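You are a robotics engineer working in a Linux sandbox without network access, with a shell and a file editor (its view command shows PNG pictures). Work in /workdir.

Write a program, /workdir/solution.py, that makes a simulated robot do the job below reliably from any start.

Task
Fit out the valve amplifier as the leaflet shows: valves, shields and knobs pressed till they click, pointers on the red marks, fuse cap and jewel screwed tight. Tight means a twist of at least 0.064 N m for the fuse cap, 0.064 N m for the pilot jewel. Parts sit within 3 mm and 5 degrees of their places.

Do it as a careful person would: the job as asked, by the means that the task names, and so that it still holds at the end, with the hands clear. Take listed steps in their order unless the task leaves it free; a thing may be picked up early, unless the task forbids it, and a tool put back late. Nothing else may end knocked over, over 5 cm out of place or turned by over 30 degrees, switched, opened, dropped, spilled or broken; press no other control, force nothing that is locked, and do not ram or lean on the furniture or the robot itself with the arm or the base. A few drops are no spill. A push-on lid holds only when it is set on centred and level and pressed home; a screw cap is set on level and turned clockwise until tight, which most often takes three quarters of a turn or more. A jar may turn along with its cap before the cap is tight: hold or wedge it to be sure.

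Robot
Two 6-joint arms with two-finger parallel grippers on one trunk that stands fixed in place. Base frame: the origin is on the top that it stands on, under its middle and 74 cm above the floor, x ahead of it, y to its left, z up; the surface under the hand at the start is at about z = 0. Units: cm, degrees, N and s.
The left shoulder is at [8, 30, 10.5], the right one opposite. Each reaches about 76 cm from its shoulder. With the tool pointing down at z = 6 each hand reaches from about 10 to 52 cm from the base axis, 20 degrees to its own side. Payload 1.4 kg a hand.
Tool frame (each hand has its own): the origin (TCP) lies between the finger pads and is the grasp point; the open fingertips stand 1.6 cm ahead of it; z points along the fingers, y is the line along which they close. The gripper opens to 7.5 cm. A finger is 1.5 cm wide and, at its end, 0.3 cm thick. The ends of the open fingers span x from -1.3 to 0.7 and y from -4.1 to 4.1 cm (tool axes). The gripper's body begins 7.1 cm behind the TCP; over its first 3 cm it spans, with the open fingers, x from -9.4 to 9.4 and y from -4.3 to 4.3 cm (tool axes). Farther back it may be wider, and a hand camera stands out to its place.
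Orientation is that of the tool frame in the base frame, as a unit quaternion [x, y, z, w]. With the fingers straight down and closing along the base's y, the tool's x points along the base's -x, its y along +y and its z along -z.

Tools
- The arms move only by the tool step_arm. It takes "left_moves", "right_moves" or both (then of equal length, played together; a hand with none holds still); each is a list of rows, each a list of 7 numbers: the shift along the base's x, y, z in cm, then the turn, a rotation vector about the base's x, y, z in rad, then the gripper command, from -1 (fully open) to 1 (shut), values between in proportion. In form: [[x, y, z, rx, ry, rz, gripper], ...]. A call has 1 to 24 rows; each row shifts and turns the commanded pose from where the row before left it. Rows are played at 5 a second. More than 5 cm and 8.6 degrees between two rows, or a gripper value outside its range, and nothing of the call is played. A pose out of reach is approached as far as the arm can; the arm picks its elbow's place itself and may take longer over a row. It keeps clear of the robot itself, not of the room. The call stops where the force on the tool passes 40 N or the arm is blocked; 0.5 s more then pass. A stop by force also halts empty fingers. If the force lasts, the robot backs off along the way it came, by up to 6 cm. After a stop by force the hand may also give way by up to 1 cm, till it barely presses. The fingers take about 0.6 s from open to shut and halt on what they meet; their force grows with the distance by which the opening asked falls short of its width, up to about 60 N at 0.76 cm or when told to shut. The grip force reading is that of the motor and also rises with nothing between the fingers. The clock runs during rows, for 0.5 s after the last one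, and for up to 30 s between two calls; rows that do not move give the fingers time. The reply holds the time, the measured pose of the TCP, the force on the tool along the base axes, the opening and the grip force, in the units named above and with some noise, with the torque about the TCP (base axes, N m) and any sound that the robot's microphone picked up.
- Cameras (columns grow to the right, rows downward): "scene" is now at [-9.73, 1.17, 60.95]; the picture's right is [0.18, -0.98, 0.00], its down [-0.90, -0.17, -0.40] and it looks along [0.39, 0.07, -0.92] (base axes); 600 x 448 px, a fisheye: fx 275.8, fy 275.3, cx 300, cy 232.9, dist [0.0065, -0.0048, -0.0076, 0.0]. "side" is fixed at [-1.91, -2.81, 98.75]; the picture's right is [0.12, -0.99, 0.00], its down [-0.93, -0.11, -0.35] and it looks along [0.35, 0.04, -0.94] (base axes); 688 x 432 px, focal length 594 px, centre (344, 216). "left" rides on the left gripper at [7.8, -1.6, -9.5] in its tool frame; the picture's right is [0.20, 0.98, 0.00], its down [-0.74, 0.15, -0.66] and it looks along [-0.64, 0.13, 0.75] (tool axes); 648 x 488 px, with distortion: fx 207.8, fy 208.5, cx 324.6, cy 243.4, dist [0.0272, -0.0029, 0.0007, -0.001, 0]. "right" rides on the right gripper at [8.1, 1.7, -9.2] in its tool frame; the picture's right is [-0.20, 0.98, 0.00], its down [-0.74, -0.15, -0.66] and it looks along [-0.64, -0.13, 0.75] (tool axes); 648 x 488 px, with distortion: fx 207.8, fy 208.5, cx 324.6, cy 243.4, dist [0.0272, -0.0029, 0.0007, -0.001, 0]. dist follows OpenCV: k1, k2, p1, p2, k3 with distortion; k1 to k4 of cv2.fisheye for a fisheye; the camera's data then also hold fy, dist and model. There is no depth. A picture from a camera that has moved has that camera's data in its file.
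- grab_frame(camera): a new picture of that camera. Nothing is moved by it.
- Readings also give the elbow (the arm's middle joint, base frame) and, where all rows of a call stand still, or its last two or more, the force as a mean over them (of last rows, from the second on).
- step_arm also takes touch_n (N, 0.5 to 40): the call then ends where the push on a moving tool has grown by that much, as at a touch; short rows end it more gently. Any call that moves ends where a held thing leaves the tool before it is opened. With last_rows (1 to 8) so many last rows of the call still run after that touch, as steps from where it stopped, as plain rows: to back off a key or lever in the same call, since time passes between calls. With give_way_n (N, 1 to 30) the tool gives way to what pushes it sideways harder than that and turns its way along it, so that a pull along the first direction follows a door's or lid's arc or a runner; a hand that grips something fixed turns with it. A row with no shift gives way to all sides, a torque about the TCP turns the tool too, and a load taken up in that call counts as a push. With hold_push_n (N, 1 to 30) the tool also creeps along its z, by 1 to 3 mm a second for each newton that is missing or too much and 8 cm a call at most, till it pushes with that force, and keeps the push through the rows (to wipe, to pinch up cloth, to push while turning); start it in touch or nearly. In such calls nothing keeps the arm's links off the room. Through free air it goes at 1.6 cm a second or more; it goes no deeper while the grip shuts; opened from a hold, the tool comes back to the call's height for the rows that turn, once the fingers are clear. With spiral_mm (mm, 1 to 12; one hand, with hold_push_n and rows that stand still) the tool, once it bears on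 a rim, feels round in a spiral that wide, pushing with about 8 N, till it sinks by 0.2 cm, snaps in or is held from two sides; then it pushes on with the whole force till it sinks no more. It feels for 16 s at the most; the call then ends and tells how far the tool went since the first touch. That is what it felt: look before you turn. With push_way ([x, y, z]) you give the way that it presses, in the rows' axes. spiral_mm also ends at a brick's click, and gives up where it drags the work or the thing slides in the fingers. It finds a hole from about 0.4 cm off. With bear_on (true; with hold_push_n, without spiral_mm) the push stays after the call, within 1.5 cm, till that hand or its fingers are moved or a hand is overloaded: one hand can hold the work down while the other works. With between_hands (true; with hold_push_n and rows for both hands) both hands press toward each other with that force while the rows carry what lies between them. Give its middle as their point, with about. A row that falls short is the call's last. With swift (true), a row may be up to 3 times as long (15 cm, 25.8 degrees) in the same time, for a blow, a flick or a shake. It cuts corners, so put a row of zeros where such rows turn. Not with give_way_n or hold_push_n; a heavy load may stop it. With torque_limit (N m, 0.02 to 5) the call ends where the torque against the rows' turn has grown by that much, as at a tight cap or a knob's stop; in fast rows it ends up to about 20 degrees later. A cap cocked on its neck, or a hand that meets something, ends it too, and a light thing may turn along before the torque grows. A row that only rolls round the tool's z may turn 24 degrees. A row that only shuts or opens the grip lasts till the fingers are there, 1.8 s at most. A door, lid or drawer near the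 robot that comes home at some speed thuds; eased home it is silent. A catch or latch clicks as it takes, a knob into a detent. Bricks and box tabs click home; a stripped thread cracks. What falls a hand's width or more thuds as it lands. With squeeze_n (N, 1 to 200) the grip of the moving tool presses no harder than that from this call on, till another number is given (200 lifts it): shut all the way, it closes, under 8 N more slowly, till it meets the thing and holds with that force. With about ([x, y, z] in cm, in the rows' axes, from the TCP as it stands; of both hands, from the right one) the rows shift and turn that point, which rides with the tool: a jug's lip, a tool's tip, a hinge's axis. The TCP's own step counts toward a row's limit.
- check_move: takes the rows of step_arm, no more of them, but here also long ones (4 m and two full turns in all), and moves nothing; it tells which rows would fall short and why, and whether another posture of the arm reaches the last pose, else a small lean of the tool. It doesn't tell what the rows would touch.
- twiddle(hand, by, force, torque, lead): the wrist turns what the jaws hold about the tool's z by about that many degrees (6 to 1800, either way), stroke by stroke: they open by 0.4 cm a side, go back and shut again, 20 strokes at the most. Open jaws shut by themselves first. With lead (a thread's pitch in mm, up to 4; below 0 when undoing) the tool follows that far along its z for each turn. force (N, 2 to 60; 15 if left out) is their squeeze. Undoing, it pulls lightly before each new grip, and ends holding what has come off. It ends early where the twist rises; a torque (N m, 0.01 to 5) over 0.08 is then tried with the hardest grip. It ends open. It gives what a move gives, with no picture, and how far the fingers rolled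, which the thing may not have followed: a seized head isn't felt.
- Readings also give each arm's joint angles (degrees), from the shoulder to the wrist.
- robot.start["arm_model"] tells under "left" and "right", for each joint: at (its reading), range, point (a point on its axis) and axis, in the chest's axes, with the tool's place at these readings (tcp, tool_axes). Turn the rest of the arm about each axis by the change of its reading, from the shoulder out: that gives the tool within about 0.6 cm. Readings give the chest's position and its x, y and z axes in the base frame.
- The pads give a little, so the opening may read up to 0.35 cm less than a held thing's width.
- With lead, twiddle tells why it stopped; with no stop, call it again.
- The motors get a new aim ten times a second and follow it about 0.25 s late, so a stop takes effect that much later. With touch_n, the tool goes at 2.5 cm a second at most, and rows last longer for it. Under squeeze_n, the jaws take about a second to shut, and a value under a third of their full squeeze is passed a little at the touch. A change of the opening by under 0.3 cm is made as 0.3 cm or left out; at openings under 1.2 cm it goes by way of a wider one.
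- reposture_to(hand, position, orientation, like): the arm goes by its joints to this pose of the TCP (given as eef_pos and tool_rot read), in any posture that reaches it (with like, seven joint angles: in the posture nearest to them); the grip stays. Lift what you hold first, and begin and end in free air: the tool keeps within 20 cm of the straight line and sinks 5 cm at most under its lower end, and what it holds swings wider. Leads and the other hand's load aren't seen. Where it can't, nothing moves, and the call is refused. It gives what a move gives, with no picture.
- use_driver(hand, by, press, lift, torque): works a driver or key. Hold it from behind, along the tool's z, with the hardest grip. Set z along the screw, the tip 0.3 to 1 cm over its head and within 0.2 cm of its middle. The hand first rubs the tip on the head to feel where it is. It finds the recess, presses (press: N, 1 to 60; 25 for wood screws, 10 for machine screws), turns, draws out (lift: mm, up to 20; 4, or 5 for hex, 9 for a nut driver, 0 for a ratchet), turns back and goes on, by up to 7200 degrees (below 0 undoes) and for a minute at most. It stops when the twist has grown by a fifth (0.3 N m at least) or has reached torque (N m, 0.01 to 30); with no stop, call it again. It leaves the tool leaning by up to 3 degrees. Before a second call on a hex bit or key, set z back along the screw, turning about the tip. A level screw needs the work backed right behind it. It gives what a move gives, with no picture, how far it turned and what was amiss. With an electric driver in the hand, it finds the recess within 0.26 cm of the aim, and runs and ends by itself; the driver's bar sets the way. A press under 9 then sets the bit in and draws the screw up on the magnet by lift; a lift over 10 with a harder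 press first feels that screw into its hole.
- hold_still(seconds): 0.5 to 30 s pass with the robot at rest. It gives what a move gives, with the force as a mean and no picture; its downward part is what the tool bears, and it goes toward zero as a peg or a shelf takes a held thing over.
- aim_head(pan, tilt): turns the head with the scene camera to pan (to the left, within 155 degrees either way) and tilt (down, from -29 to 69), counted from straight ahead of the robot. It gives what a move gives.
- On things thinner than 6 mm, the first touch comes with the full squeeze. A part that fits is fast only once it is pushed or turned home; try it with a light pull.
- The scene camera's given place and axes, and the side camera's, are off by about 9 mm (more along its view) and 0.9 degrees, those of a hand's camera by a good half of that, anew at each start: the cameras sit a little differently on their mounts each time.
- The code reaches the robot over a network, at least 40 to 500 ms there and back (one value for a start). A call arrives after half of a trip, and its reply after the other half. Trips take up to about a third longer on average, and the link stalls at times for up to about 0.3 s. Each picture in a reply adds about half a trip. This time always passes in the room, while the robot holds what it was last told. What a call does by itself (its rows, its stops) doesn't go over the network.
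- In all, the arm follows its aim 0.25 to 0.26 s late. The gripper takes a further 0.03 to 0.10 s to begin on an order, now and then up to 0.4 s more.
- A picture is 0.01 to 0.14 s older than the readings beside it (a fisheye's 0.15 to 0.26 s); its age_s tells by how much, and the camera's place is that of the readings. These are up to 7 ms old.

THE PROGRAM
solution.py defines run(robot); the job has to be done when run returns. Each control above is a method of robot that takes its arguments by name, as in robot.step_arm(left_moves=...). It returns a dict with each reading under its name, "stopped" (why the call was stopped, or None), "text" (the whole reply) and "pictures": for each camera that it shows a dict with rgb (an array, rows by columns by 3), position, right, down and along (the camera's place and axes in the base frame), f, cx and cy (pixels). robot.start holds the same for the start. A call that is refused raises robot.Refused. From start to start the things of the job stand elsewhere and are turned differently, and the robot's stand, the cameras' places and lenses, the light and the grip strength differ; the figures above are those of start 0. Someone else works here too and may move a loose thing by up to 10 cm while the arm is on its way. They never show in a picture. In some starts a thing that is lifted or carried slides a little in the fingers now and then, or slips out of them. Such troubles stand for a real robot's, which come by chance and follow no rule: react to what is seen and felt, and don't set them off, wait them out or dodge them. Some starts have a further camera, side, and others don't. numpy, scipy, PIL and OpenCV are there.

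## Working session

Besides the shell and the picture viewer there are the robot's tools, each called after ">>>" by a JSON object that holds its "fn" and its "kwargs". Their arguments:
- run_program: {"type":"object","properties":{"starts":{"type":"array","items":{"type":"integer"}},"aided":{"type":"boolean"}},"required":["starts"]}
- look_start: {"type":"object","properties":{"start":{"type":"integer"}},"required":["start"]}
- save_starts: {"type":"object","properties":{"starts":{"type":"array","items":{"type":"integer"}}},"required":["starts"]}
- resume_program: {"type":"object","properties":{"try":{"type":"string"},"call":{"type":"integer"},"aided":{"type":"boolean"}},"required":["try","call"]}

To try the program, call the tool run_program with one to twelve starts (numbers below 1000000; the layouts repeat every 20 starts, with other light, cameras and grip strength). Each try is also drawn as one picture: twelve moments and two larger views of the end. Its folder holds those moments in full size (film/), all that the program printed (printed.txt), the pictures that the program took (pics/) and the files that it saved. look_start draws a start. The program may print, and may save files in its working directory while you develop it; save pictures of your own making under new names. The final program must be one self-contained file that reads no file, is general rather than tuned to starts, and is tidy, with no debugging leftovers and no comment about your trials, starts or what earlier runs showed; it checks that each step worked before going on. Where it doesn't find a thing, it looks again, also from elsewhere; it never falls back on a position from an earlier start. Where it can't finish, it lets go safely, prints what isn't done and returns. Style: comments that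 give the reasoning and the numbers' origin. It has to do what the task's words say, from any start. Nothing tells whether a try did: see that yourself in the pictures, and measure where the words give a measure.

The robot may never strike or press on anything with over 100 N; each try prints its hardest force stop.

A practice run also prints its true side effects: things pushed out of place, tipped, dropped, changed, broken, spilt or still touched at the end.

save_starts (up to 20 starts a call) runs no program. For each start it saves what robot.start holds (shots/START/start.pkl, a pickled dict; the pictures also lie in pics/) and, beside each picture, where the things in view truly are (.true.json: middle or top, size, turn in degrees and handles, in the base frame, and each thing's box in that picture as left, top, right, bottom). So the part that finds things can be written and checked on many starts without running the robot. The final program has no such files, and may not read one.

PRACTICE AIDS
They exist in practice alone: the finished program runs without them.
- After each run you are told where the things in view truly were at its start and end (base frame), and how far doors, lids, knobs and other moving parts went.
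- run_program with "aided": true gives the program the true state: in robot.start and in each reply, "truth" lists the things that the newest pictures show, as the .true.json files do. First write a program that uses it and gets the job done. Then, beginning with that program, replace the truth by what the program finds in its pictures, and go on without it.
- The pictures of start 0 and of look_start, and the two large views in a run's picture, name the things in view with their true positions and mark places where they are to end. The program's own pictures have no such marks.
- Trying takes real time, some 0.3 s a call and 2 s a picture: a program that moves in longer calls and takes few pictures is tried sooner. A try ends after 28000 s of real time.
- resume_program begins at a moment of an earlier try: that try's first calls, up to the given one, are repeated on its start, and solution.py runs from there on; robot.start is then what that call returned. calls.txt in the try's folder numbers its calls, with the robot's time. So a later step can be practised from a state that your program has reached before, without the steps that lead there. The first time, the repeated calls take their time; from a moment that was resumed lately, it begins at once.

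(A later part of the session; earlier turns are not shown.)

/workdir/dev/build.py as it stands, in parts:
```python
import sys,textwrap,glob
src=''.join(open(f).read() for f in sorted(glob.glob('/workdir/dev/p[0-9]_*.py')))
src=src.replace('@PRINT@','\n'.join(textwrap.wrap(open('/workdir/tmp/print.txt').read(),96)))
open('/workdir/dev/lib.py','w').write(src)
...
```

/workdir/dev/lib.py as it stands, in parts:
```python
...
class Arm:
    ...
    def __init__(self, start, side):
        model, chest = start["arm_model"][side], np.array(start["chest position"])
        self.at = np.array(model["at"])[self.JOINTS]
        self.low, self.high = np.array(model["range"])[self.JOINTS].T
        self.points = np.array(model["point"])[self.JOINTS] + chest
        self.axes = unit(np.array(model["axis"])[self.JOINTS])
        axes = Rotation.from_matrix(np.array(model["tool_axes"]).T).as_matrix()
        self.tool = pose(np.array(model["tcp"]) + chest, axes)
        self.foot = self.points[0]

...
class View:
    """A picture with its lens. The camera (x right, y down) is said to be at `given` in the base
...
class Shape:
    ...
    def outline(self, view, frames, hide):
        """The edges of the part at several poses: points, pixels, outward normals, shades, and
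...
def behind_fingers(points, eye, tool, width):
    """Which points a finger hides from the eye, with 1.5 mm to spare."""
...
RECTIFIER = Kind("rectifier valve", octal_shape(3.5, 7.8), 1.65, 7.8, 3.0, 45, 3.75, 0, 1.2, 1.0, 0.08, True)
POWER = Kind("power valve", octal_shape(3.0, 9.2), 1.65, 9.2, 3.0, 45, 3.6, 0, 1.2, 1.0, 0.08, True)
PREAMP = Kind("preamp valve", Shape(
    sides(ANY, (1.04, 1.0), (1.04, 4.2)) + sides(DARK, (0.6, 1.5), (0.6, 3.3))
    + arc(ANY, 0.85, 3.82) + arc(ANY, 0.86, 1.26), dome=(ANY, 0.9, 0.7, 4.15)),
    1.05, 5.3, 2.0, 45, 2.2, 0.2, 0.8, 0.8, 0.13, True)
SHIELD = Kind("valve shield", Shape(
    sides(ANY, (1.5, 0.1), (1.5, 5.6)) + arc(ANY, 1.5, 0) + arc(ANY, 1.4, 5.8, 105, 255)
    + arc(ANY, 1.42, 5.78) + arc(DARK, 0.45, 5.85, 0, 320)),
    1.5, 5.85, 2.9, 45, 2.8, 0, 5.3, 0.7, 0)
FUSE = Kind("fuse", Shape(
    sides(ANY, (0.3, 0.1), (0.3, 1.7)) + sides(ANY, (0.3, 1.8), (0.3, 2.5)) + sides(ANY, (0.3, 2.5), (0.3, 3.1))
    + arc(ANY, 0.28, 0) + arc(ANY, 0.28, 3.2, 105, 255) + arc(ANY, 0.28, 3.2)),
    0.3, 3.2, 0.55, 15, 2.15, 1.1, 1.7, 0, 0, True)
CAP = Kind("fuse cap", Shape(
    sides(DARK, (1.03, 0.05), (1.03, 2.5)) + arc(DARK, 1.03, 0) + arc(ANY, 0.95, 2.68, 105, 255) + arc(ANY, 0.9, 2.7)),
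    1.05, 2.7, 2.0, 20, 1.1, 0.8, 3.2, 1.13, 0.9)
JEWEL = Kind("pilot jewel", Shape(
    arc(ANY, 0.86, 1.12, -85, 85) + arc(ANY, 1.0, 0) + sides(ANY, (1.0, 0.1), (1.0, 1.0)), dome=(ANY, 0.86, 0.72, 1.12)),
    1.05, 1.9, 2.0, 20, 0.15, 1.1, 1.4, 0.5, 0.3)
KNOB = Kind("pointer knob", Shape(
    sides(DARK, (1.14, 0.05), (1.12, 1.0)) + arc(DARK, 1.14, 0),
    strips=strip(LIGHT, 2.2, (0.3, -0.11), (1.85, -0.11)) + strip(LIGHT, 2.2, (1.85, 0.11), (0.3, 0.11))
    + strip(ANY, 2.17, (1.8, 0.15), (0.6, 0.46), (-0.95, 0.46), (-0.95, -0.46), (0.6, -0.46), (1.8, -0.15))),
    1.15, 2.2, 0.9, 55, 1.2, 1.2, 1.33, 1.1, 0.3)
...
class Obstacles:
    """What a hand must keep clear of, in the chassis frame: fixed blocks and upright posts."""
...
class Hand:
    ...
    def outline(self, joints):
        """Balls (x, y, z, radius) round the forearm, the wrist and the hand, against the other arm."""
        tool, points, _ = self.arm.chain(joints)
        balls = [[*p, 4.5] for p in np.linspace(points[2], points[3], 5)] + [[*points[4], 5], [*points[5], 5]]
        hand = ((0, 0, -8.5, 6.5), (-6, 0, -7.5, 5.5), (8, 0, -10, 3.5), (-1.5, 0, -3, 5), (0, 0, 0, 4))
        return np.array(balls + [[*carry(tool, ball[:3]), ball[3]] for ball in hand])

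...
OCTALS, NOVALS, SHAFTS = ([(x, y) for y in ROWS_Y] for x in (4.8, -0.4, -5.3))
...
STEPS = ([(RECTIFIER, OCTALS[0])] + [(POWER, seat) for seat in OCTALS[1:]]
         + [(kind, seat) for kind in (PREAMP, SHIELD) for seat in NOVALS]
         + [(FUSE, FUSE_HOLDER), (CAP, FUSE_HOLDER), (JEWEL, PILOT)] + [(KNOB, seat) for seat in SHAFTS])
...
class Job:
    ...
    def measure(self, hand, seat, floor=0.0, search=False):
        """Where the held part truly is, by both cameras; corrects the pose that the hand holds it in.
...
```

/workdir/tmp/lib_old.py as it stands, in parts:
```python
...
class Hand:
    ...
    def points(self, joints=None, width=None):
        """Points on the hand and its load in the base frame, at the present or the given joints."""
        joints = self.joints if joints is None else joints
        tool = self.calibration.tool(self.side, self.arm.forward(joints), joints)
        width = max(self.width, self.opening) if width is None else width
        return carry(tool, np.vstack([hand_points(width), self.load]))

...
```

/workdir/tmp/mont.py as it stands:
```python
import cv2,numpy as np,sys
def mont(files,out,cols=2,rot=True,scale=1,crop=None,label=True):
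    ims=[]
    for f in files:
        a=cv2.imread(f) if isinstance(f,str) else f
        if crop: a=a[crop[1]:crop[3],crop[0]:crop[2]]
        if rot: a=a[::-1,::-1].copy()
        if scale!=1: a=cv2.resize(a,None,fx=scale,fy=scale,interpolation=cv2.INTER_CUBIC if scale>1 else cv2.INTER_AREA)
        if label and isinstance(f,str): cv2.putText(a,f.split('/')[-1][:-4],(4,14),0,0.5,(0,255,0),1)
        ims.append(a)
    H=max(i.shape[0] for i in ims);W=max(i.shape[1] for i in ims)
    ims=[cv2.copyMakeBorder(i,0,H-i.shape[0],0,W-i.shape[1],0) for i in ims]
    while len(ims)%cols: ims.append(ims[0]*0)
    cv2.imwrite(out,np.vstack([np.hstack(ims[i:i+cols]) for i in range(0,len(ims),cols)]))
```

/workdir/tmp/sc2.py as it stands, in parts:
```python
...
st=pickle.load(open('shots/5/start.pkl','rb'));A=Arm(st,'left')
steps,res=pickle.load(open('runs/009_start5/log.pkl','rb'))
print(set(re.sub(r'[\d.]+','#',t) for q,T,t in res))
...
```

```bash
cd /workdir; cat > tmp/rl.py <<'E'
import sys,pickle,json,glob,os;sys.path.insert(0,'/workdir/dev');sys.path.insert(0,'/workdir/tmp')
from lib import *
from mont import mont
np.set_printoptions(precision=2,suppress=True,linewidth=200)
KINDS={k.name:k for k in (RECTIFIER,POWER,PREAMP,SHIELD,FUSE,CAP,JEWEL,KNOB)}
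class Run:
    def __init__(s,d):
        s.d=d=d if '/' in d else '/workdir/runs/'+d;s.log=pickle.load(open(d+'/log.pkl','rb'));s.v={l['n']:l for l in s.log if l['what']=='view'}
        s.pics={side:[(f,json.load(open(f))) for f in sorted(glob.glob(d+'/pics/*_%s.json'%side),key=lambda f:int(os.path.basename(f).split('_')[0]))[1:]] for side in('left','right')}
        s.file={}
        for side in s.pics:
            ls=[l for l in s.v.values() if l['side']==side];it=iter(s.pics[side])
            for l in ls:
                for f,j in it:
                    if np.abs(np.array(j['position'])-l['given'][:3,3]).max()<1e-3: s.file[l['n']]=(f,j);break
    def view(s,n):
        f,j=s.file[n];l=s.v[n];v=View(dict(j,rgb=cv2.imread(f[:-5]+'.png')[...,::-1]));v.frame=l['frame'];v.marks=l['marks'];v.fingers=l['fingers'];v.posts=l['posts'];v.n=n;v.side=l['side'];v.file=f[:-5]+'.png';return v
    def events(s,*what): return [l for l in s.log if l['what'] in what]
def hider(floor,near):
    def hide(points,view):
        o=Obstacles();o.posts={i:p for i,p in enumerate(view.posts) if np.linalg.norm(p[:2]-near[:2])>1.2}
        eye=view.frame[:3,3];h=(points[...,2]<floor)|o.hide(points,eye)
        for t,w in view.fingers: h|=behind_fingers(points,eye,t,w)
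        return h
    return hide
def draw(v,S,T,hide,size=300,text='',zoom=.65,dots=True):
    p,u,n,sh,shown=S.outline(v,T[None],hide);u=u[0];c=(u.min(0)+u.max(0))/2;half=max((u.max(0)-u.min(0)).max()*zoom,18);k=size/(2*half)
    M=np.array([[-k,0,size/2+k*c[0]],[0,-k,size/2+k*c[1]]]);a=cv2.warpAffine(v.rgb,M,(size,size),flags=cv2.INTER_CUBIC)
    a=(255*(np.clip(a,0,255)/255)**.65).astype(np.uint8)[...,::-1].copy()
    if dots:
      for q,s in zip(u@M[:,:2].T+M[:,2],shown[0]): cv2.circle(a,(int(q[0]*16),int(q[1]*16)),18,(0,255,0) if s else (0,0,255),-1,cv2.LINE_AA,4)
    cv2.putText(a,text,(2,12),0,.42,(0,255,255),1);return a
E
cat > tmp/q1.py <<'E'
from rl import *
ims=[]
for d,ks,nn in (('010_start7','fuse',(52,57,65)),('010_start0','fuse cap',(94,))):
  r=Run(d)
  for e in r.events('measure'):
    if e['kind']==ks and e['views'][1] in nn:
        for n in e['views']:
            v=r.view(n);ims.append(draw(v,KINDS[ks].shape,e['found'],hider(0,e['found'][:3,3]),text='%s %d'%(d,n),zoom=.9,size=330))
mont(ims,'tmp/a.png',cols=4,rot=False)
E
python3 tmp/q1.py
```

```text
(no output)
```

View /workdir/tmp/a.png

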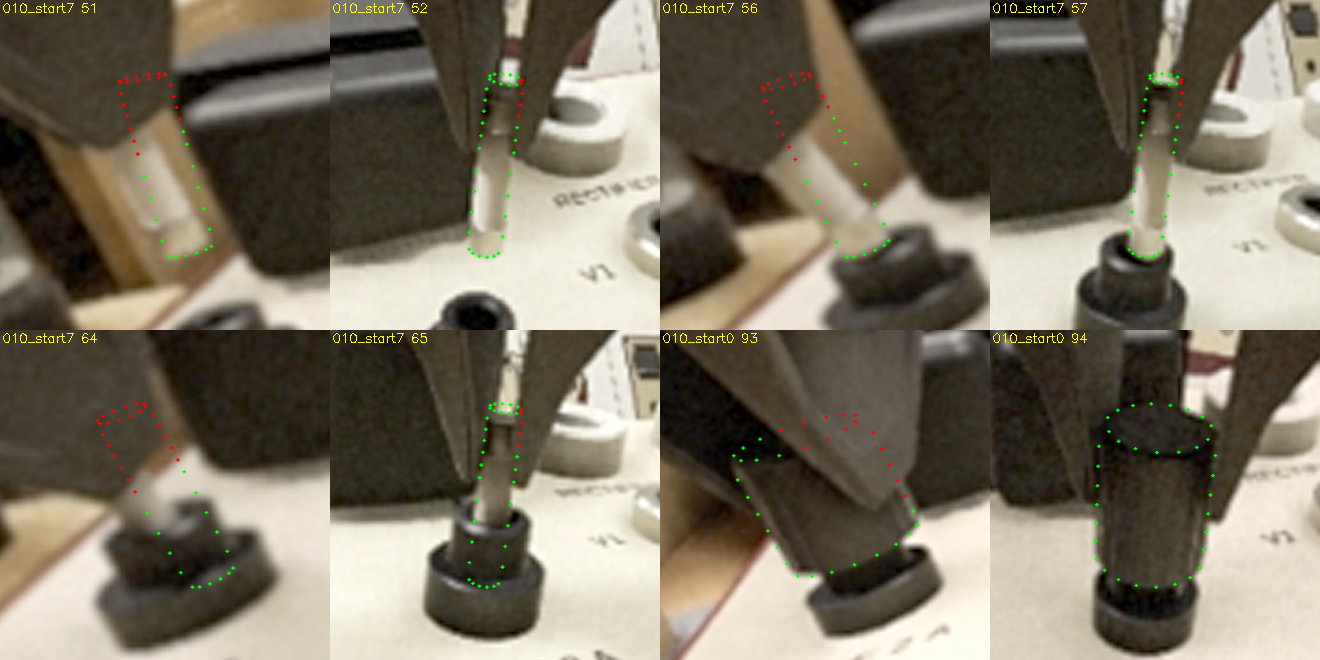

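```bash
cd /workdir; cat > tmp/q2.py <<'E'
from rl import *
import sys
for ks in sys.argv[2:]:
  k=KINDS[ks];print('==',ks)
  for d in sorted(glob.glob('/workdir/runs/%s_start*'%sys.argv[1])):
    if not os.path.exists(d+'/log.pkl'): continue
    log=pickle.load(open(d+'/log.pkl','rb'));ms=[e for e in log if e['what']=='measure' and e['kind']==ks];out=[]
    seats=np.array([s for kk,s in [(RECTIFIER,OCTALS[0])]+STEPS if kk is k])
    for a,b in zip(ms,ms[1:]):
        if b['found'][2,3]<a['found'][2,3]-.12 and a['found'][2,3]<k.rim+.6:
            s=seats[np.linalg.norm(seats-b['found'][:2,3],axis=1).argmin()]
            out.append('%s>%s z%.2f/%.2f'%(a['found'][:2,3]-s,b['found'][:2,3]-s,b['found'][2,3],b['truth'][0][2] if b['truth'] else np.nan))
    if out: print(d[-3:],' '.join(out))
E
python3 tmp/q2.py 010 "fuse cap" "pilot jewel" fuse "pointer knob" "preamp valve" "valve shield"
```

```text
== fuse cap
rt0 [ 0.   -0.02]>[ 0.05 -0.01] z1.63/1.63 [-0.06 -0.06]>[ 0.05 -0.05] z1.65/1.63 [-0.06  0.01]>[0.08 0.04] z1.67/1.63 [-0.01 -0.02]>[ 0.08 -0.03] z1.66/1.63
rt1 [-0.01 -0.03]>[-0.06  0.03] z0.97/1.13
t11 [-0.04 -0.03]>[0.01 0.04] z1.14/1.13
t16 [0.08 0.05]>[ 0.05 -0.01] z1.04/1.13
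rt2 [ 0. -0.]>[0.03 0.  ] z1.24/1.23
rt3 [0.02 0.02]>[0.01 0.04] z1.36/1.23
rt5 [0.02 0.05]>[0.07 0.03] z1.12/1.13
rt6 [-0.    0.02]>[0.08 0.01] z1.07/1.13
rt7 [0.06 0.01]>[0.01 0.02] z0.94/1.13
== pilot jewel
rt0 [-0.03 -0.03]>[ 0.02 -0.2 ] z1.08/1.13 [0.1 0. ]>[0.04 0.04] z0.50/0.53
rt1 [-0.   -0.02]>[ 0.01 -0.05] z0.84/0.93 [-0.05 -0.02]>[-0.06 -0.02] z0.48/0.53
t11 [-0.    0.03]>[0.01 0.07] z0.50/0.53
t16 [-0.03  0.01]>[-0.02  0.04] z0.48/0.53
rt2 [-0.01  0.08]>[0.01 0.03] z0.50/0.53
rt3 [-0.03 -0.08]>[-0.   -0.04] z0.52/0.53
rt5 [0.04 0.03]>[-0.05 -0.01] z0.50/0.53
rt6 [0.01 0.06]>[ 0.05 -0.03] z0.86/0.93 [-0.01  0.01]>[ 0.03 -0.01] z0.50/0.53
rt7 [0.08 0.05]>[ 0.11 -0.15] z0.92/1.03 [-0.04 -0.03]>[-0.06 -0.03] z0.88/0.93 [0.06 0.04]>[0.   0.02] z0.48/0.53
== fuse
rt0 [-0.   -0.02]>[ 0.14 -0.02] z-0.04/-0.02
rt1 [-0.05  0.01]>[0.06 0.03] z-0.02/-0.02
t11 [0.03 0.01]>[ 0.07 -0.04] z-0.04/-0.02
t16 [ 0.09 -0.02]>[0.08 0.  ] z-0.06/-0.02
rt2 [-0.02  0.09]>[0.09 0.06] z-0.01/-0.02
rt3 [ 0.02 -0.06]>[ 0.03 -0.04] z-0.03/-0.02
rt5 [-0.04 -0.05]>[-0.   -0.06] z-0.01/-0.02
rt6 [-0.05  0.08]>[0.02 0.07] z-0.03/-0.02
rt7 [ 0.05 -0.06]>[ 0.27 -0.14] z0.40/0.38 [-0.08  0.11]>[ 0.53 -0.29] z0.11/0.28 [0.06 0.02]>[ 0.58 -0.31] z-0.10/0.08 [0.05 0.01]>[ 0.57 -0.31] z-0.08/0.08
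== pointer knob
rt0 [ 0.41 -0.45]>[ 0.25 -0.14] z1.40/1.38 [-0.05 -0.09]>[-0.04  0.02] z0.40/0.38 [-0.04 -0.04]>[0.   0.04] z0.43/0.38 [-0.02  0.06]>[-0.02  0.01] z0.43/0.38
rt1 [ 0.03 -0.  ]>[-0.   -0.01] z0.40/0.38 [-0.04  0.02]>[-0.01  0.05] z0.40/0.38 [-0.    0.02]>[-0.    0.02] z0.59/0.58
t11 [-0.01 -0.01]>[-0.03  0.03] z0.66/0.68 [-0.    0.09]>[0.03 0.14] z1.31/1.28 [ 0.05 -0.03]>[ 0.04 -0.01] z0.44/0.38
t16 [-0.04  0.01]>[-0.02  0.04] z0.39/0.38 [ 0.04 -0.01]>[-0.03  0.02] z0.89/0.88 [-0.04  0.04]>[ 0.02 -0.03] z0.45/0.48
rt2 [ 0.06 -0.05]>[-0.    0.03] z1.21/1.18 [0.02 0.02]>[-0.01 -0.  ] z0.56/0.58 [ 0.02 -0.01]>[-0.    0.04] z0.43/0.38
rt3 [0.   0.02]>[0.01 0.04] z0.81/0.58 [-0.13 -0.27]>[ 0.01 -0.04] z1.01/0.98 [ 0.01 -0.04]>[0.04 0.  ] z0.42/0.38 [ 0.03 -0.38]>[-0.01  0.03] z0.82/0.78 [-0.01  0.03]>[0.   0.07] z0.42/0.38
rt6 [ 0.01 -0.  ]>[-0.02  0.02] z0.43/0.48 [ 0.17 -0.12]>[-0.16  0.09] z1.35/1.38 [-0.04 -0.06]>[-0.03  0.03] z0.54/0.58 [-0.12  0.15]>[ 0. -0.] z1.50/1.48 [ 0. -0.]>[-0.   -0.03] z0.40/0.38
rt7 [ 0.01 -0.09]>[ 0.03 -0.01] z0.54/0.58 [-0.08 -0.12]>[-0.07 -0.02] z1.29/1.28 [-0.07 -0.02]>[-0.03  0.02] z0.99/0.98
== preamp valve
rt1 [-0.    0.05]>[0.04 0.05] z0.69/0.73 [0.02 0.02]>[0.07 0.  ] z0.69/0.63 [ 0.07 -0.01]>[0.11 0.03] z0.67/0.63
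rt3 [-0.05 -0.03]>[-0.07 -0.04] z0.70/0.73 [-0.01  0.04]>[-0.04 -0.05] z0.70/0.63 [-0.05  0.02]>[0.12 0.06] z0.70/0.73
== valve shield
rt1 [ 0.04 -0.04]>[ 0.   -0.01] z0.37/0.36 [0.2  0.02]>[-0.04 -0.01] z5.52/5.56 [-0.04 -0.01]>[ 0.03 -0.04] z0.57/0.66 [-0.11 -0.01]>[0.04 0.21] z0.61/0.66
rt3 [ 0.04 -0.09]>[0. 0.] z0.17/0.16 [0.03 0.04]>[-0.08  0.01] z0.34/0.36 [ 0.   -0.06]>[0.06 0.03] z0.76/0.75
```

```bash
cd /workdir; sed -n 88,96p runs/010_start0/calls.txt; cat > solution.py <<'E'
import numpy as np
def show(r,side):
    print([l for l in r['text'].splitlines() if not l.startswith(('left_','right_','chest','head'))],r[side+'_eef_pos'],r[side+'_contact_force'],r[side+'_gripper_width'])
def truth(robot,side):
    r=robot.grab_frame(camera=side)
    print([(t['name'],t['centre'],t['tilt']) for t in r['truth'] if t['name'] in('fuse cap','mains fuse')])
def run(robot):
    side='left';show(robot.start,side);truth(robot,side)
    r=robot.step_arm(left_moves=[[0,0,0,0,0,0,1]]*3,hold_push_n=6,spiral_mm=3,push_way=[0,0,-1]);show(r,side);truth(robot,side)
    r=robot.step_arm(left_moves=[[0,0,0,0,0,0,1]]*3);show(r,side);truth(robot,side)
E
```

```text
88 157.3 s step_arm
89 159.5 s step_arm
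90 159.8 s grab_frame
91 160.3 s grab_frame
92 163.3 s step_arm
93 163.6 s grab_frame
94 164.1 s grab_frame
95 166.9 s step_arm
96 169.1 s step_arm
```

>>> {"fn": "resume_program", "kwargs": {"try": "010_start0", "call": 94, "aided": true}}

```text
start 0: the program ran to its end; ended at 184 s after 5 calls; force stops 0; side effects: va fuse cap is still touched; picture: runs/011_start0/film.png
truly, at the start (base frame, cm): amplifier chassis middle [33.3, 2.1, 6.4], turned -91.0 degrees; mains fuse middle [35.8, 33.1, 2.7], turned -91.0 degrees; rectifier valve middle [35.7, 26.6, 5.6], turned -91.0 degrees; power valve middle [42.3, 33.0, 6.3], turned -91.0 degrees; power valve middle [42.2, 26.5, 6.3], turned -91.0 degrees; preamp valve middle [41.9, -21.5, 3.8], turned -91.0 degrees; preamp valve middle [41.8, -26.5, 3.8], turned -91.0 degrees; preamp valve middle [41.7, -31.5, 3.8], turned -91.0 degrees; valve shield middle [34.4, -19.4, 4.0], turned -91.0 degrees; valve shield middle [34.3, -25.6, 4.0], turned -91.0 degrees; valve shield middle [34.2, -31.8, 4.0], turned -91.0 degrees; fuse cap middle [28.1, 32.2, 2.5], turned -91.0 degrees; pilot jewel middle [28.0, 25.7, 2.1], turned -91.0 degrees; pointer knob middle [27.4, -18.8, 2.2], turned -56.0 degrees; pointer knob middle [27.3, -25.3, 2.2], turned -141.0 degrees; pointer knob middle [27.3, -31.3, 2.2], turned -76.0 degrees
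truly, at the end (base frame, cm): amplifier chassis middle [33.3, 2.1, 6.4], turned -91.0 degrees; rectifier valve middle [35.7, 26.6, 5.6], turned -91.0 degrees; power valve middle [42.3, 33.0, 6.3], turned -91.0 degrees; power valve middle [42.2, 26.5, 6.3], turned -91.0 degrees; preamp valve middle [41.9, -21.5, 3.8], turned -91.0 degrees; preamp valve middle [41.8, -26.5, 3.8], turned -91.0 degrees; preamp valve middle [41.7, -31.5, 3.8], turned -91.0 degrees; valve shield middle [34.4, -19.4, 4.0], turned -91.0 degrees; valve shield middle [34.3, -25.6, 4.0], turned -91.0 degrees; valve shield middle [34.2, -31.8, 4.0], turned -91.0 degrees; fuse cap middle [31.3, 14.4, 9.0], turned -133.0 degrees; pilot jewel middle [28.0, 25.7, 2.1], turned -91.0 degrees; pointer knob middle [27.4, -18.8, 2.2], turned -56.0 degrees; pointer knob middle [27.3, -25.4, 2.2], turned -141.0 degrees; pointer knob middle [27.3, -31.3, 2.2], turned -76.0 degrees; amplifier job board middle [34.8, 2.1, 1.5], turned -91.0 degrees
['taken'] [30.94, 14.3, 11.1] [0.7, -2.2, 7.5] 2.02
[('fuse cap', [31.3, 14.3, 9.5], 0)]
['clock: 181.7', "left joints allow a turn about the tool's z of: [70.0, -120.0]", 'the left tool went since the first touch: [-0.02, 0.02, -0.54]'] [30.93, 14.33, 10.53] [-1.7, 0.5, 9.1] 2.02
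[('fuse cap', [31.3, 14.4, 9.0], 0)]
['clock: 183.4', "left joints allow a turn about the tool's z of: [70.0, -120.0]"] [30.93, 14.33, 10.52] [-3.1, -0.6, 8.3] 2.02
[('fuse cap', [31.3, 14.4, 9.0], 0)]
```

```bash
cd /workdir; cat > solution.py <<'E'
import numpy as np
def show(r,side):
    print([l for l in r['text'].splitlines() if not l.startswith(('left_','right_','chest','head','left joints'))],r[side+'_eef_pos'],r[side+'_tool_rot'],r[side+'_contact_force'],r[side+'_gripper_width'])
    return r
def run(robot):
    side='left';show(robot.start,side)
    r=show(robot.step_arm(left_moves=[[0,0,0,0,0,0,1]]*1,hold_push_n=4,spiral_mm=2,push_way=[0,0,-1]),side)
    r=show(robot.reposture_to(hand=side,position=r['left_eef_pos'],orientation=r['left_tool_rot'],like=r['left_joint angles']),side)
    r=show(robot.step_arm(left_moves=[[0,0,0,0,0,0,0]]*3),side)
    r=show(robot.step_arm(left_moves=[[0,0,1,0,0,0,0]]*3),side)
    r=robot.grab_frame(camera=side)
    print([(t['name'],t['centre'],t['tilt']) for t in r['truth'] if t['name'] in('fuse cap','mains fuse')])
E
```

```text
(no output)
```

>>> {"fn": "resume_program", "kwargs": {"try": "010_start0", "call": 94, "aided": true}}

```text
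start 0: the program ran to its end; ended at 186 s after 5 calls; force stops 0; side effects: none; picture: runs/012_start0/film.png
truly, at the start (base frame, cm): amplifier chassis middle [33.3, 2.1, 6.4], turned -91.0 degrees; mains fuse middle [35.8, 33.1, 2.7], turned -91.0 degrees; rectifier valve middle [35.7, 26.6, 5.6], turned -91.0 degrees; power valve middle [42.3, 33.0, 6.3], turned -91.0 degrees; power valve middle [42.2, 26.5, 6.3], turned -91.0 degrees; preamp valve middle [41.9, -21.5, 3.8], turned -91.0 degrees; preamp valve middle [41.8, -26.5, 3.8], turned -91.0 degrees; preamp valve middle [41.7, -31.5, 3.8], turned -91.0 degrees; valve shield middle [34.4, -19.4, 4.0], turned -91.0 degrees; valve shield middle [34.3, -25.6, 4.0], turned -91.0 degrees; valve shield middle [34.2, -31.8, 4.0], turned -91.0 degrees; fuse cap middle [28.1, 32.2, 2.5], turned -91.0 degrees; pilot jewel middle [28.0, 25.7, 2.1], turned -91.0 degrees; pointer knob middle [27.4, -18.8, 2.2], turned -56.0 degrees; pointer knob middle [27.3, -25.3, 2.2], turned -141.0 degrees; pointer knob middle [27.3, -31.3, 2.2], turned -76.0 degrees
truly, at the end (base frame, cm): amplifier chassis middle [33.3, 2.1, 6.4], turned -91.0 degrees; rectifier valve middle [35.7, 26.6, 5.6], turned -91.0 degrees; power valve middle [42.3, 33.0, 6.3], turned -91.0 degrees; power valve middle [42.2, 26.5, 6.3], turned -91.0 degrees; preamp valve middle [41.9, -21.5, 3.8], turned -91.0 degrees; preamp valve middle [41.8, -26.5, 3.8], turned -91.0 degrees; preamp valve middle [41.7, -31.5, 3.8], turned -91.0 degrees; valve shield middle [34.4, -19.4, 4.0], turned -91.0 degrees; valve shield middle [34.3, -25.6, 4.0], turned -91.0 degrees; valve shield middle [34.2, -31.8, 4.0], turned -91.0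 degrees; fuse cap middle [31.3, 14.4, 9.0], turned -132.0 degrees; pilot jewel middle [28.0, 25.7, 2.1], turned -91.0 degrees; pointer knob middle [27.4, -18.8, 2.2], turned -56.0 degrees; pointer knob middle [27.3, -25.4, 2.2], turned -141.0 degrees; pointer knob middle [27.3, -31.3, 2.2], turned -76.0 degrees; amplifier job board middle [34.8, 2.1, 1.5], turned -91.0 degrees
['taken'] [30.95, 14.3, 11.11] [0.248, 0.951, -0.062, 0.171] [1.2, -0.9, 8.1] 2.02
['clock: 181.2', 'the left tool went since the first touch: [-0.04, 0.04, -0.48]'] [30.93, 14.33, 10.61] [0.248, 0.95, -0.066, 0.181] [-0.6, -0.2, 8.6] 2.02
['clock: 182.2'] [30.87, 14.26, 10.68] [0.249, 0.949, -0.068, 0.18] [0.7, -0.1, -0.7] 2.02
['clock: 183.8'] [30.9, 14.3, 10.67] [0.248, 0.949, -0.068, 0.181] [-1.2, -0.2, 0.8] 3.71
['clock: 185.1'] [30.94, 14.3, 13.44] [0.249, 0.949, -0.068, 0.18] [-1.8, 1.2, -2.3] 3.71
[('fuse cap', [31.3, 14.4, 9.0], 0)]
```

```bash
cd /workdir; awk '/== pointer knob \(-5.3, 5.8/,/== pointer knob \(-5.3, 0/' runs/010_start3/out.txt | grep -v "settle" | cut -c1-190 | head -30; grep -E "press|!" runs/010_start11/out.txt | grep -v "stops so far.*\]$" | cut -c1-150 | tail -30
```

```text
 1169 == pointer knob (-5.3, 5.8) call 737
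 1169  plan right 25 [ -5.83 -21.33  -5.42]
 1172    sight 739 marks [8] score [0.68] at [ -5.54 -21.09  -5.56] moved [ 0.29  0.24 -0.14] tilt 0.0 yaw 34.7 | err [ 0.29  0.24 -0.14] tilt 0 yaw 35.0
 1178    sight 742 marks [0] score [0.67] at [ -5.47 -20.93  -5.7 ] moved [ 0.06  0.15 -0.14] tilt 0.0 yaw 35.4 | err [ 0.35  0.4  -0.28] tilt 0 yaw 35.0
 1181    grasped 745 marks [0] score [0.02] at [ -5.43 -21.02  -5.69] moved [ 0.04 -0.08  0.01] tilt 0.0 yaw 35.3 | err [ 0.2   0.31 -0.27] tilt 2 yaw 34.0
 1192    measure 750 marks [30, 37] score [0.66 0.32] at [-5.87  6.13  3.34] moved [-0.11  0.01  0.44] tilt 10.5 yaw -0.3 | err [0.23 0.02 0.16] tilt 2 yaw -1.0
 1200    measure 755 marks [18, 38] score [0.56 0.24] at [-5.3   5.82  1.15] moved [ 0.   -0.01  0.  ] tilt 0.4 yaw -0.2 | err [0.   0.01 0.17] tilt 9 yaw -1.0
 1203    measure 758 marks [19, 35] score [0.46 0.27] at [-5.29  5.84  0.81] moved [0.01 0.   0.01] tilt 0.8 yaw -0.3 | err [0.01 0.03 0.23] tilt 9 yaw -1.0
 1205     press 8 [-0.01 -0.02  0.69] [-0.5 -1.5  8.1] 0.9 []
 1206     press 11 [-0.04 -0.01  0.65] [ 0.1  1.3 12.5] 0.9 []
 1208     press 14 [-0.03 -0.1   0.56] [-1.5 -4.9 12.7] 0.9 []
 1209     press 17 [-0.07 -0.08  0.51] [ 0.  -2.1 16.4] 0.9 []
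 1210     press 20 [-0.08 -0.08  0.46] [ 0.5  1.  21.6] 0.9 []
 1211     press 23 [-0.16 -0.22  0.28] [ 0.2 -0.8 22.6] 0.9 []
 1212     press 26 [-0.21 -0.3  -0.05] [-1.5 -2.4 25.1] 0.9 []
 1213     press 29 [-0.22 -0.3  -0.24] [ 0.   1.4 29.2] 0.9 []
 1214     press 32 [-0.32 -0.3  -0.32] [-1.6 -0.9 31.2] 0.9 []
 1216    ! 768 step_arm stopped in row 2 (right hand): the arm was blocked; the commanded pose is now the measured one ['stops so far: 1', 'stopped in row 2 (right hand): the arm was blocked
 1216     press 35 [-0.02  0.03  0.69] [0.9 1.1 4.3] 0.9 []
 1217    ! 769 step_arm None ['stops so far: 1']
 1219    ! 770 step_arm None ["right hand out of reach, approached as far as the arm can: row 1 (row 1: the arm can't take that pose from this posture; short by 0.0 cm and 3.0 degrees)", 'st
 1220    ! 771 step_arm None ['stops so far: 1']
 1220    check 773 marks [17, 35] score [0.45 0.56] at [-5.43  5.79  0.28] moved [-0.13 -0.01 -0.02] tilt 0.0 yaw -1.4 | err [ 0.07 -0.03 -0.1 ] tilt 0 yaw -3.0
 1220 == pointer knob (-5.3, 0.0) call 773
  588     press 8 [-0.21  0.02  0.26] [2.5 4.3 8.9] 0.88 []
  589     press 11 [-0.28  0.04  0.16] [ 1.5  0.8 10.5] 0.88 []
  590     press 14 [-0.24 -0.12  0.09] [ 1.2  0.8 13.3] 0.88 []
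  591     press 17 [-0.43 -0.13  0.02] [-0.5 -2.  15.2] 0.88 []
  592     press 20 [-0.46 -0.13 -0.04] [ 0.3  0.4 19.5] 0.88 []
  594    ! 402 step_arm None ['heard: snap']
  594     press 23 [-0.53 -0.24 -0.3 ] [ 1.2 -1.4 21.1] 0.88 ['snap']
  643     press 8 [-0.21 -0.01  0.25] [-1.7 -1.8  3. ] 0.88 ['snap']
  692     press 8 [-0.07 -0.05  0.29] [0.  1.  9.3] 0.87 []
  693     press 11 [-0.1  -0.06  0.24] [ 0.2  0.8 12.8] 0.87 []
  694     press 14 [-0.14 -0.08  0.17] [-1.4  0.2 15.7] 0.87 []
  695     press 17 [-0.25 -0.11  0.03] [-3.6 -1.7 17.1] 0.88 ['snap']
```

```bash
cd /workdir
cat > tmp/q3.py <<'E'
from rl import *
r=Run('010_start3')
for n,l in r.v.items():
    if n>765:
        t=[(p,a,t) for k,p,a,t in l['truth'] if k=='pointer knob' and np.linalg.norm(p[:2]-[-5.3,5.8])<1.5]
        if t: print(n,l['side'],int(l['clock']),t[0][0],round(t[0][1]),t[0][2],end=' | ')
E
python3 tmp/q3.py; echo; grep -n "!" runs/010_start11/out.txt | grep -v "None \['stops" | cut -c1-260; grep -B8 -A3 "force on" runs/010_start11/out.txt | grep -v "stops so far: 1'\]" | cut -c1-170 | tail -14
```

```text
772 left 1220 [-5.5   5.82  0.38] -3 0 | 773 right 1220 [-5.5   5.82  0.38] -3 0 | 776 right 1228 [-5.23  5.64  0.38] 115 0 | 780 right 1236 [-5.23  5.64  0.38] 115 0 | 783 right 1239 [-5.23  5.64  0.38] 115 0 | 787 left 1250 [-5.23  5.64  0.38] 115 0 | 788 right 1250 [-5.23  5.64  0.38] 115 0 | 792 left 1258 [-5.23  5.64  0.38] 115 0 | 793 right 1258 [-5.23  5.64  0.38] 115 0 | 797 left 1265 [-5.23  5.64  0.38] 115 0 | 798 right 1265 [-5.23  5.64  0.38] 115 0 | 802 left 1273 [-5.23  5.64  0.38] 115 0 | 803 right 1273 [-5.23  5.64  0.38] 115 0 | 807 left 1281 [-5.23  5.64  0.38] 115 0 | 808 right 1281 [-5.23  5.64  0.38] 115 0 | 810 left 1283 [-5.23  5.64  0.38] 115 0 | 811 right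 1283 [-5.23  5.64  0.38] 115 0 | 816 left 1293 [-5.23  5.64  0.38] 115 0 | 817 right 1293 [-5.23  5.64  0.38] 115 0 | 821 left 1300 [-5.23  5.64  0.38] 115 0 | 822 right 1300 [-5.23  5.64  0.38] 115 0 | 826 left 1308 [-5.23  5.64  0.38] 115 0 | 827 right 1308 [-5.23  5.64  0.38] 115 0 | 829 left 1311 [-5.23  5.64  0.38] 115 0 | 830 right 1311 [-5.23  5.64  0.38] 115 0 | 838 left 1322 [-5.13  5.64  0.38] 115 0 | 839 right 1322 [-5.13  5.64  0.38] 115 0 | 842 right 1330 [-5.23  5.64  0.38] 115 0 | 846 right 1337 [-5.23  5.64  0.38] 115 0 | 849 right 1341 [-5.13  5.64  0.38] 115 0 | 853 left 1351 [-5.13  5.64  0.38] 115 0 | 854 right 1351 [-5.13  5.64  0.38] 115 0 | 858 left 1359 [-5.13  5.64  0.38] 115 0 | 859 right 1359 [-5.13  5.64  0.38] 115 0 | 863 left 1367 [-5.23  5.64  0.38] 115 0 | 864 right 1367 [-5.23  5.64  0.38] 115 0 | 866 left 1370 [-5.23  5.64  0.38] 115 0 | 867 right 1370 [-5.23  5.64  0.38] 115 0 | 874 left 1379 [-5.23  5.64  0.38] 115 0 | 875 right 1379 [-5.23  5.64  0.38] 115 0 | 
90:  594    ! 402 step_arm None ['heard: snap']
98:  614    ! 415 step_arm stopped in row 1 (right hand): the force on the tool passed its limit at 40 N (the readings are from after the stop); the commanded pose is now the measured one ['stops so far: 1, the hardest at 40 N', 'stopped in row 1 (right hand):
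116:  643    ! 435 step_arm None ['heard: snap', 'stops so far: 1, the hardest at 40 N']
158:  695    ! 473 step_arm None ['heard: snap', 'stops so far: 1, the hardest at 40 N']
  594    ! 402 step_arm None ['heard: snap']
  594     press 23 [-0.53 -0.24 -0.3 ] [ 1.2 -1.4 21.1] 0.88 ['snap']
  598    check 407 marks [20, 39] score [0.53 0.78] at [-5.57  5.83  0.29] moved [-0.27  0.03 -0.01] tilt 0.0 yaw -1.8 | err [-0.17  0.04  0.01] tilt 0 yaw -1.0
  598 == pointer knob (-5.3, 0.0) call 407
  598  plan right 25 [ -5.84 -27.2   -5.42]
  606    sight 410 marks [0] score [0.8] at [ -5.67 -27.65  -5.6 ] moved [ 0.17 -0.45 -0.18] tilt 0.0 yaw -50.4 | err [ 0.07 -0.35 -0.18] tilt 0 yaw -50.0
  611     settle x2 [-0.01  0.11  0.  ] lead [ 0.18  0.29  0.31 -0.18  0.58  0.34]
  611    sight 413 marks [0] score [0.74] at [ -5.61 -27.79  -5.71] moved [ 0.06 -0.14 -0.11] tilt 0.0 yaw -51.0 | err [ 0.14 -0.48 -0.29] tilt 0 yaw -50.0
  614    ! 415 step_arm stopped in row 1 (right hand): the force on the tool passed its limit at 40 N (the readings are from after the stop); the commanded pose is now th
  614    grasped 416 marks [0] score [0.32] at [ -5.48 -27.77  -5.69] moved [0.13 0.01 0.03] tilt 0.1 yaw -51.0 | err [ 0.36 -0.57 -0.27] tilt 0 yaw -50.0
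  616    ! 417 step_arm None ['stops so far: 1, the hardest at 40 N']
  621    ! 418 step_arm None ['stops so far: 1, the hardest at 40 N']
```

```bash
cd /workdir; cat > tmp/q3.py <<'E'
from rl import *
ims=[]
r=Run('010_start3')
for n in (772,773,776): print(n,[(t[:3,3],w) for t,w in r.v[n]['fingers']])
for n in (772,773): ims.append(r.view(n).file)
r=Run('010_start11')
for n in (413,416): ims.append(r.view(n).file);print(n,r.v[n]['fingers'][0][0][:3,3],r.v[n]['fingers'][0][1])
mont(ims,'tmp/a.png',cols=2,rot=True,crop=(124,60,524,360),scale=1.6)
E
python3 tmp/q3.py; sed -n 769,777p runs/010_start3/calls.txt; sed -n 411,418p runs/010_start11/calls.txt
```

```text
772 [(array([ 4.33, 20.79,  6.9 ]), 1.68), (array([-5.65,  5.67,  3.83]), 1.8)]
773 [(array([-5.64,  5.67,  3.81]), 1.8), (array([ 4.33, 20.79,  6.9 ]), 1.68)]
776 [(array([ -6.82, -26.58,  -0.91]), 1.8), (array([ 4.35, 20.82,  6.87]), 1.68)]
413 [ -5.97 -27.18  -1.09] 1.78
416 [ -5.85 -27.32  -2.4 ] 1.19
769 1217.2 s step_arm
770 1218.8 s step_arm
771 1220.3 s step_arm
772 1220.5 s grab_frame
773 1221.0 s grab_frame
774 1227.4 s step_arm
775 1228.7 s step_arm
776 1228.9 s grab_frame
777 1231.8 s step_arm
411 608.9 s step_arm
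412 610.9 s step_arm
413 611.1 s grab_frame
414 612.8 s step_arm
415 613.7 s step_arm
416 613.8 s grab_frame
417 615.8 s step_arm
418 621.4 s step_arm
```

View /workdir/tmp/a.png

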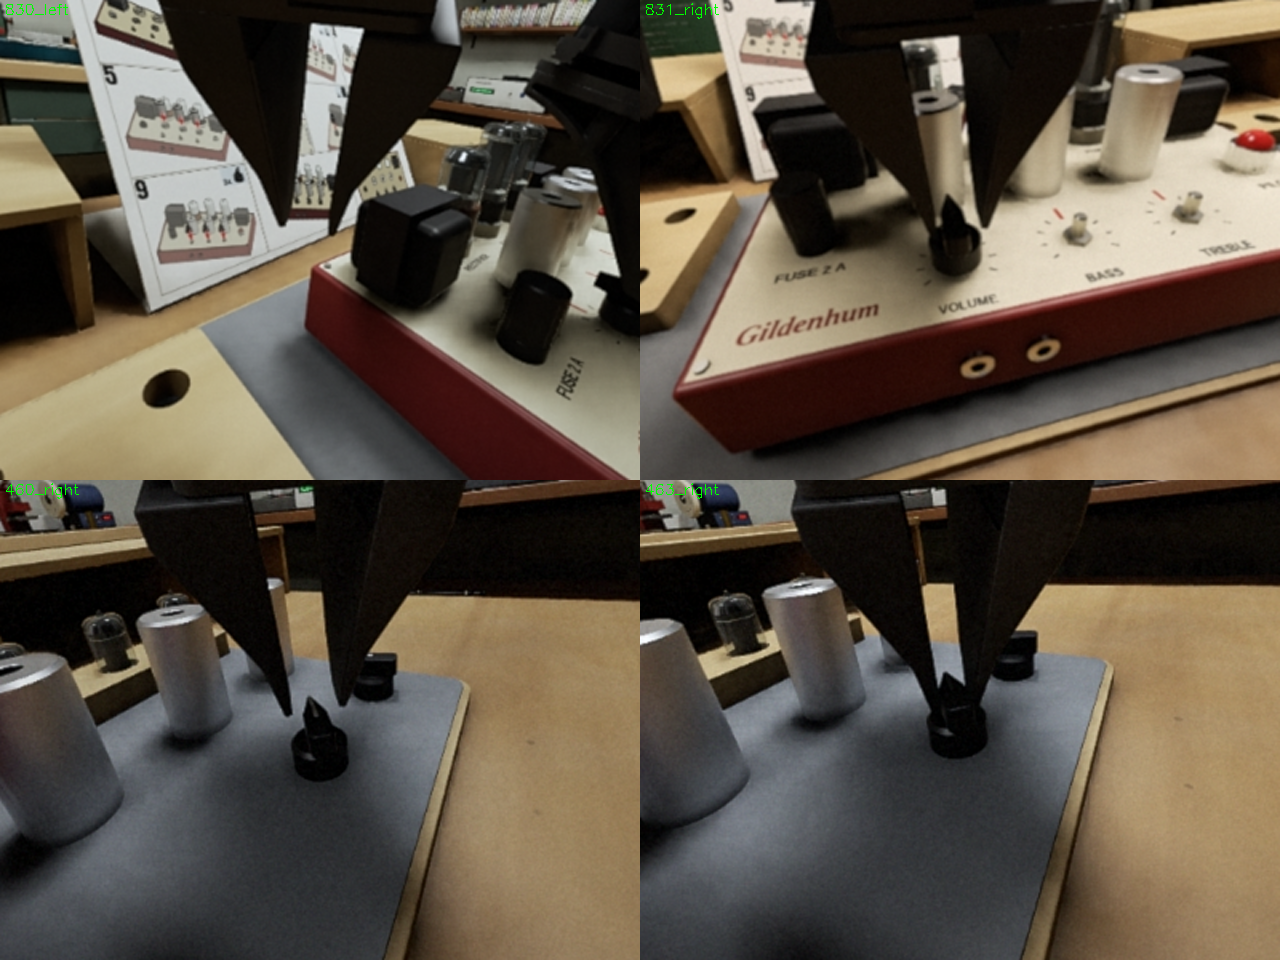

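```bash
cd /workdir
cat > tmp/q4.py <<'E'
from rl import *
import collections
S=collections.defaultdict(list)
for d in sorted(glob.glob('/workdir/runs/%s_start*'%sys.argv[1])):
    if not os.path.exists(d+'/log.pkl'): continue
    log=pickle.load(open(d+'/log.pkl','rb'));prev=None
    for e in log:
        if e['what'] in('sight','measure','check','grasped') and e['truth']:
            h=[h for h in e['hands'] if h[2] is not None] or [min(e['hands'],key=lambda h:np.linalg.norm(h[1][:3,3]-e['found'][:3,3]))]
            y=h[0][1][:3,1];R=np.array([[y[1],-y[0],0],[y[0],y[1],0],[0,0,1]])
            err=R@(e['found'][:3,3]-e['truth'][0]);tag=e['what']
            if tag=='sight': tag+='2' if prev=='sight1' else '1'
            if tag=='measure' and prev=='grasped':
                tag='meas1';S[e['kind'],'inhand'].append(np.r_[R@(e['expected'][:3,3]-e['truth'][0]),e['truth'][2]])
            prev=tag
            S[e['kind'],tag].append(np.r_[err,abs(np.degrees(np.arccos(min(1,e['found'][2,2])))-e['truth'][2])])
for k in KINDS:
    for t in('sight2','inhand','meas1','measure','check'):
        a=np.array(S[k,t])
        if len(a): print('%-16s %-8s n%3d med'%(k,t,len(a)),np.median(a,0),'mad',1.48*np.median(np.abs(a-np.median(a,0)),0),'max',np.abs(a).max(0))
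E
python3 tmp/q4.py 010
```

```text
rectifier valve  sight2   n  2 med [-0.15  0.01  0.19  0.  ] mad [0.02 0.05 0.11 0.  ] max [0.17 0.05 0.27 0.  ]
rectifier valve  inhand   n  2 med [-0.1   0.03  0.27  1.  ] mad [0.06 0.01 0.16 1.48] max [0.14 0.03 0.37 2.  ]
rectifier valve  meas1    n  2 med [-0.05  0.05  0.07  0.32] mad [0.11 0.01 0.02 0.17] max [0.13 0.06 0.08 0.43]
rectifier valve  measure  n  7 med [-0.02 -0.01  0.02  0.14] mad [0.03 0.04 0.04 0.17] max [0.1  0.03 0.07 0.42]
rectifier valve  check    n  2 med [-0.01 -0.03  0.    0.5 ] mad [0.01 0.07 0.01 0.74] max [0.01 0.07 0.01 1.  ]
power valve      sight2   n  4 med [-0.07  0.04 -0.04  0.  ] mad [0.02 0.08 0.04 0.  ] max [0.09 0.16 0.11 0.  ]
power valve      inhand   n  4 med [0.03 0.01 0.11 1.  ] mad [0.1  0.02 0.02 0.  ] max [0.11 0.07 0.13 1.  ]
power valve      meas1    n  4 med [ 0.04  0.03 -0.02  0.43] mad [0.04 0.01 0.03 0.25] max [0.08 0.09 0.05 0.7 ]
power valve      measure  n 13 med [-0.02 -0.03 -0.06  0.22] mad [0.04 0.03 0.04 0.1 ] max [0.11 0.08 0.12 0.51]
power valve      check    n  4 med [ 0.01 -0.04 -0.03  0.  ] mad [0.04 0.04 0.01 0.  ] max [0.05 0.07 0.04 1.  ]
preamp valve     sight2   n  6 med [-0.1   0.15  0.02  0.  ] mad [0.25 0.11 0.05 0.  ] max [0.28 0.22 0.11 0.  ]
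preamp valve     inhand   n  6 med [-0.07 -0.05  0.29  1.  ] mad [0.07 0.04 0.1  0.  ] max [0.48 0.09 1.4  6.  ]
preamp valve     meas1    n  6 med [-0.02 -0.07  0.01  1.41] mad [0.06 0.02 0.05 0.26] max [0.41 0.09 0.07 3.64]
preamp valve     measure  n 15 med [-0.07 -0.02 -0.    2.72] mad [0.05 0.03 0.04 1.68] max [0.2  0.07 0.07 4.2 ]
preamp valve     check    n  6 med [-0.   -0.01 -0.02  2.  ] mad [0.01 0.04 0.01 1.48] max [0.03 0.05 0.03 3.  ]
valve shield     sight2   n  6 med [-0.12 -0.13 -0.03  0.  ] mad [0.06 0.1  0.13 0.  ] max [0.48 0.2  0.18 0.  ]
valve shield     inhand   n  6 med [-0.18  0.    0.02  1.  ] mad [0.1  0.02 0.06 0.  ] max [0.45 0.06 0.12 1.  ]
valve shield     meas1    n  6 med [-0.12 -0.   -0.02  0.69] mad [0.03 0.02 0.04 0.39] max [0.18 0.08 0.1  1.28]
valve shield     measure  n 22 med [-0.   -0.01 -0.02  0.63] mad [0.07 0.03 0.05 0.42] max [0.11 0.07 0.1  2.51]
valve shield     check    n  6 med [-0.05  0.02  0.07  0.  ] mad [0.02 0.   0.   0.  ] max [0.09 0.02 0.08 0.  ]
fuse             sight2   n  9 med [-0.23  0.03 -0.01  0.  ] mad [0.11 0.09 0.03 0.  ] max [0.31 0.3  0.05 0.  ]
fuse             inhand   n  9 med [-0.18 -0.    0.07  1.  ] mad [0.09 0.02 0.04 0.  ] max [0.35 0.08 0.16 2.  ]
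fuse             meas1    n  9 med [ 0.    0.02 -0.01  0.36] mad [0.03 0.01 0.07 0.1 ] max [0.17 0.09 0.09 7.68]
fuse             measure  n 38 med [ 0.07  0.03 -0.04  0.62] mad [0.15 0.05 0.06 0.42] max [0.75 0.16 0.23 9.11]
fuse             check    n  8 med [-0.01  0.02 -0.01  0.  ] mad [0.04 0.07 0.02 0.  ] max [0.09 0.09 0.04 0.  ]
fuse cap         sight2   n  9 med [-0.13  0.02  0.03  0.  ] mad [0.04 0.13 0.07 0.  ] max [0.22 0.19 0.14 0.  ]
fuse cap         inhand   n  9 med [-0.09 -0.02  0.08  1.  ] mad [0.09 0.03 0.07 0.  ] max [0.19 0.07 0.24 1.  ]
fuse cap         meas1    n  9 med [-0.02 -0.01  0.02  0.14] mad [0.13 0.01 0.06 0.18] max [0.31 0.09 0.22 9.21]
fuse cap         measure  n 35 med [-0.03  0.02  0.01  0.91] mad [0.08 0.04 0.06 0.94] max [0.22 0.1  0.19 7.21]
fuse cap         check    n  8 med [-0.06 -0.01 -0.2   0.  ] mad [0.01 0.04 0.02 0.  ] max [0.08 0.07 0.24 0.  ]
pilot jewel      sight2   n  9 med [-0.36 -0.05  0.25  0.  ] mad [0.06 0.02 0.05 0.  ] max [0.42 0.08 0.35 0.  ]
pilot jewel      inhand   n  9 med [-0.34  0.01  0.3   1.  ] mad [0.09 0.03 0.06 1.48] max [0.43 0.05 0.37 2.  ]
pilot jewel      meas1    n  9 med [-0.06  0.02 -0.02  1.76] mad [0.04 0.05 0.05 1.84] max [0.1  0.06 0.07 6.44]
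pilot jewel      measure  n 42 med [-0.02 -0.   -0.04  0.94] mad [0.07 0.05 0.03 0.85] max [0.15 0.09 0.11 4.79]
pilot jewel      check    n  9 med [ 0.13  0.01 -0.19  0.  ] mad [0.07 0.14 0.01 0.  ] max [0.27 0.15 0.2  0.  ]
pointer knob     sight2   n 24 med [ 0.45 -0.06 -0.25  0.  ] mad [0.1  0.12 0.07 0.  ] max [0.94 0.41 0.45 0.  ]
pointer knob     inhand   n 23 med [ 0.34  0.01 -0.21  1.  ] mad [0.15 0.05 0.09 1.48] max [0.95 0.08 0.44 2.  ]
pointer knob     meas1    n 23 med [0.17 0.   0.02 0.4 ] mad [0.05 0.04 0.04 0.39] max [0.27 0.06 0.16 8.54]
pointer knob     measure  n 80 med [0.17 0.   0.02 0.6 ] mad [0.04 0.04 0.02 0.49] max [0.25 0.08 0.23 8.59]
pointer knob     check    n 23 med [0.11 0.01 0.02 0.  ] mad [0.13 0.02 0.01 0.  ] max [0.23 0.04 0.1  0.  ]
```

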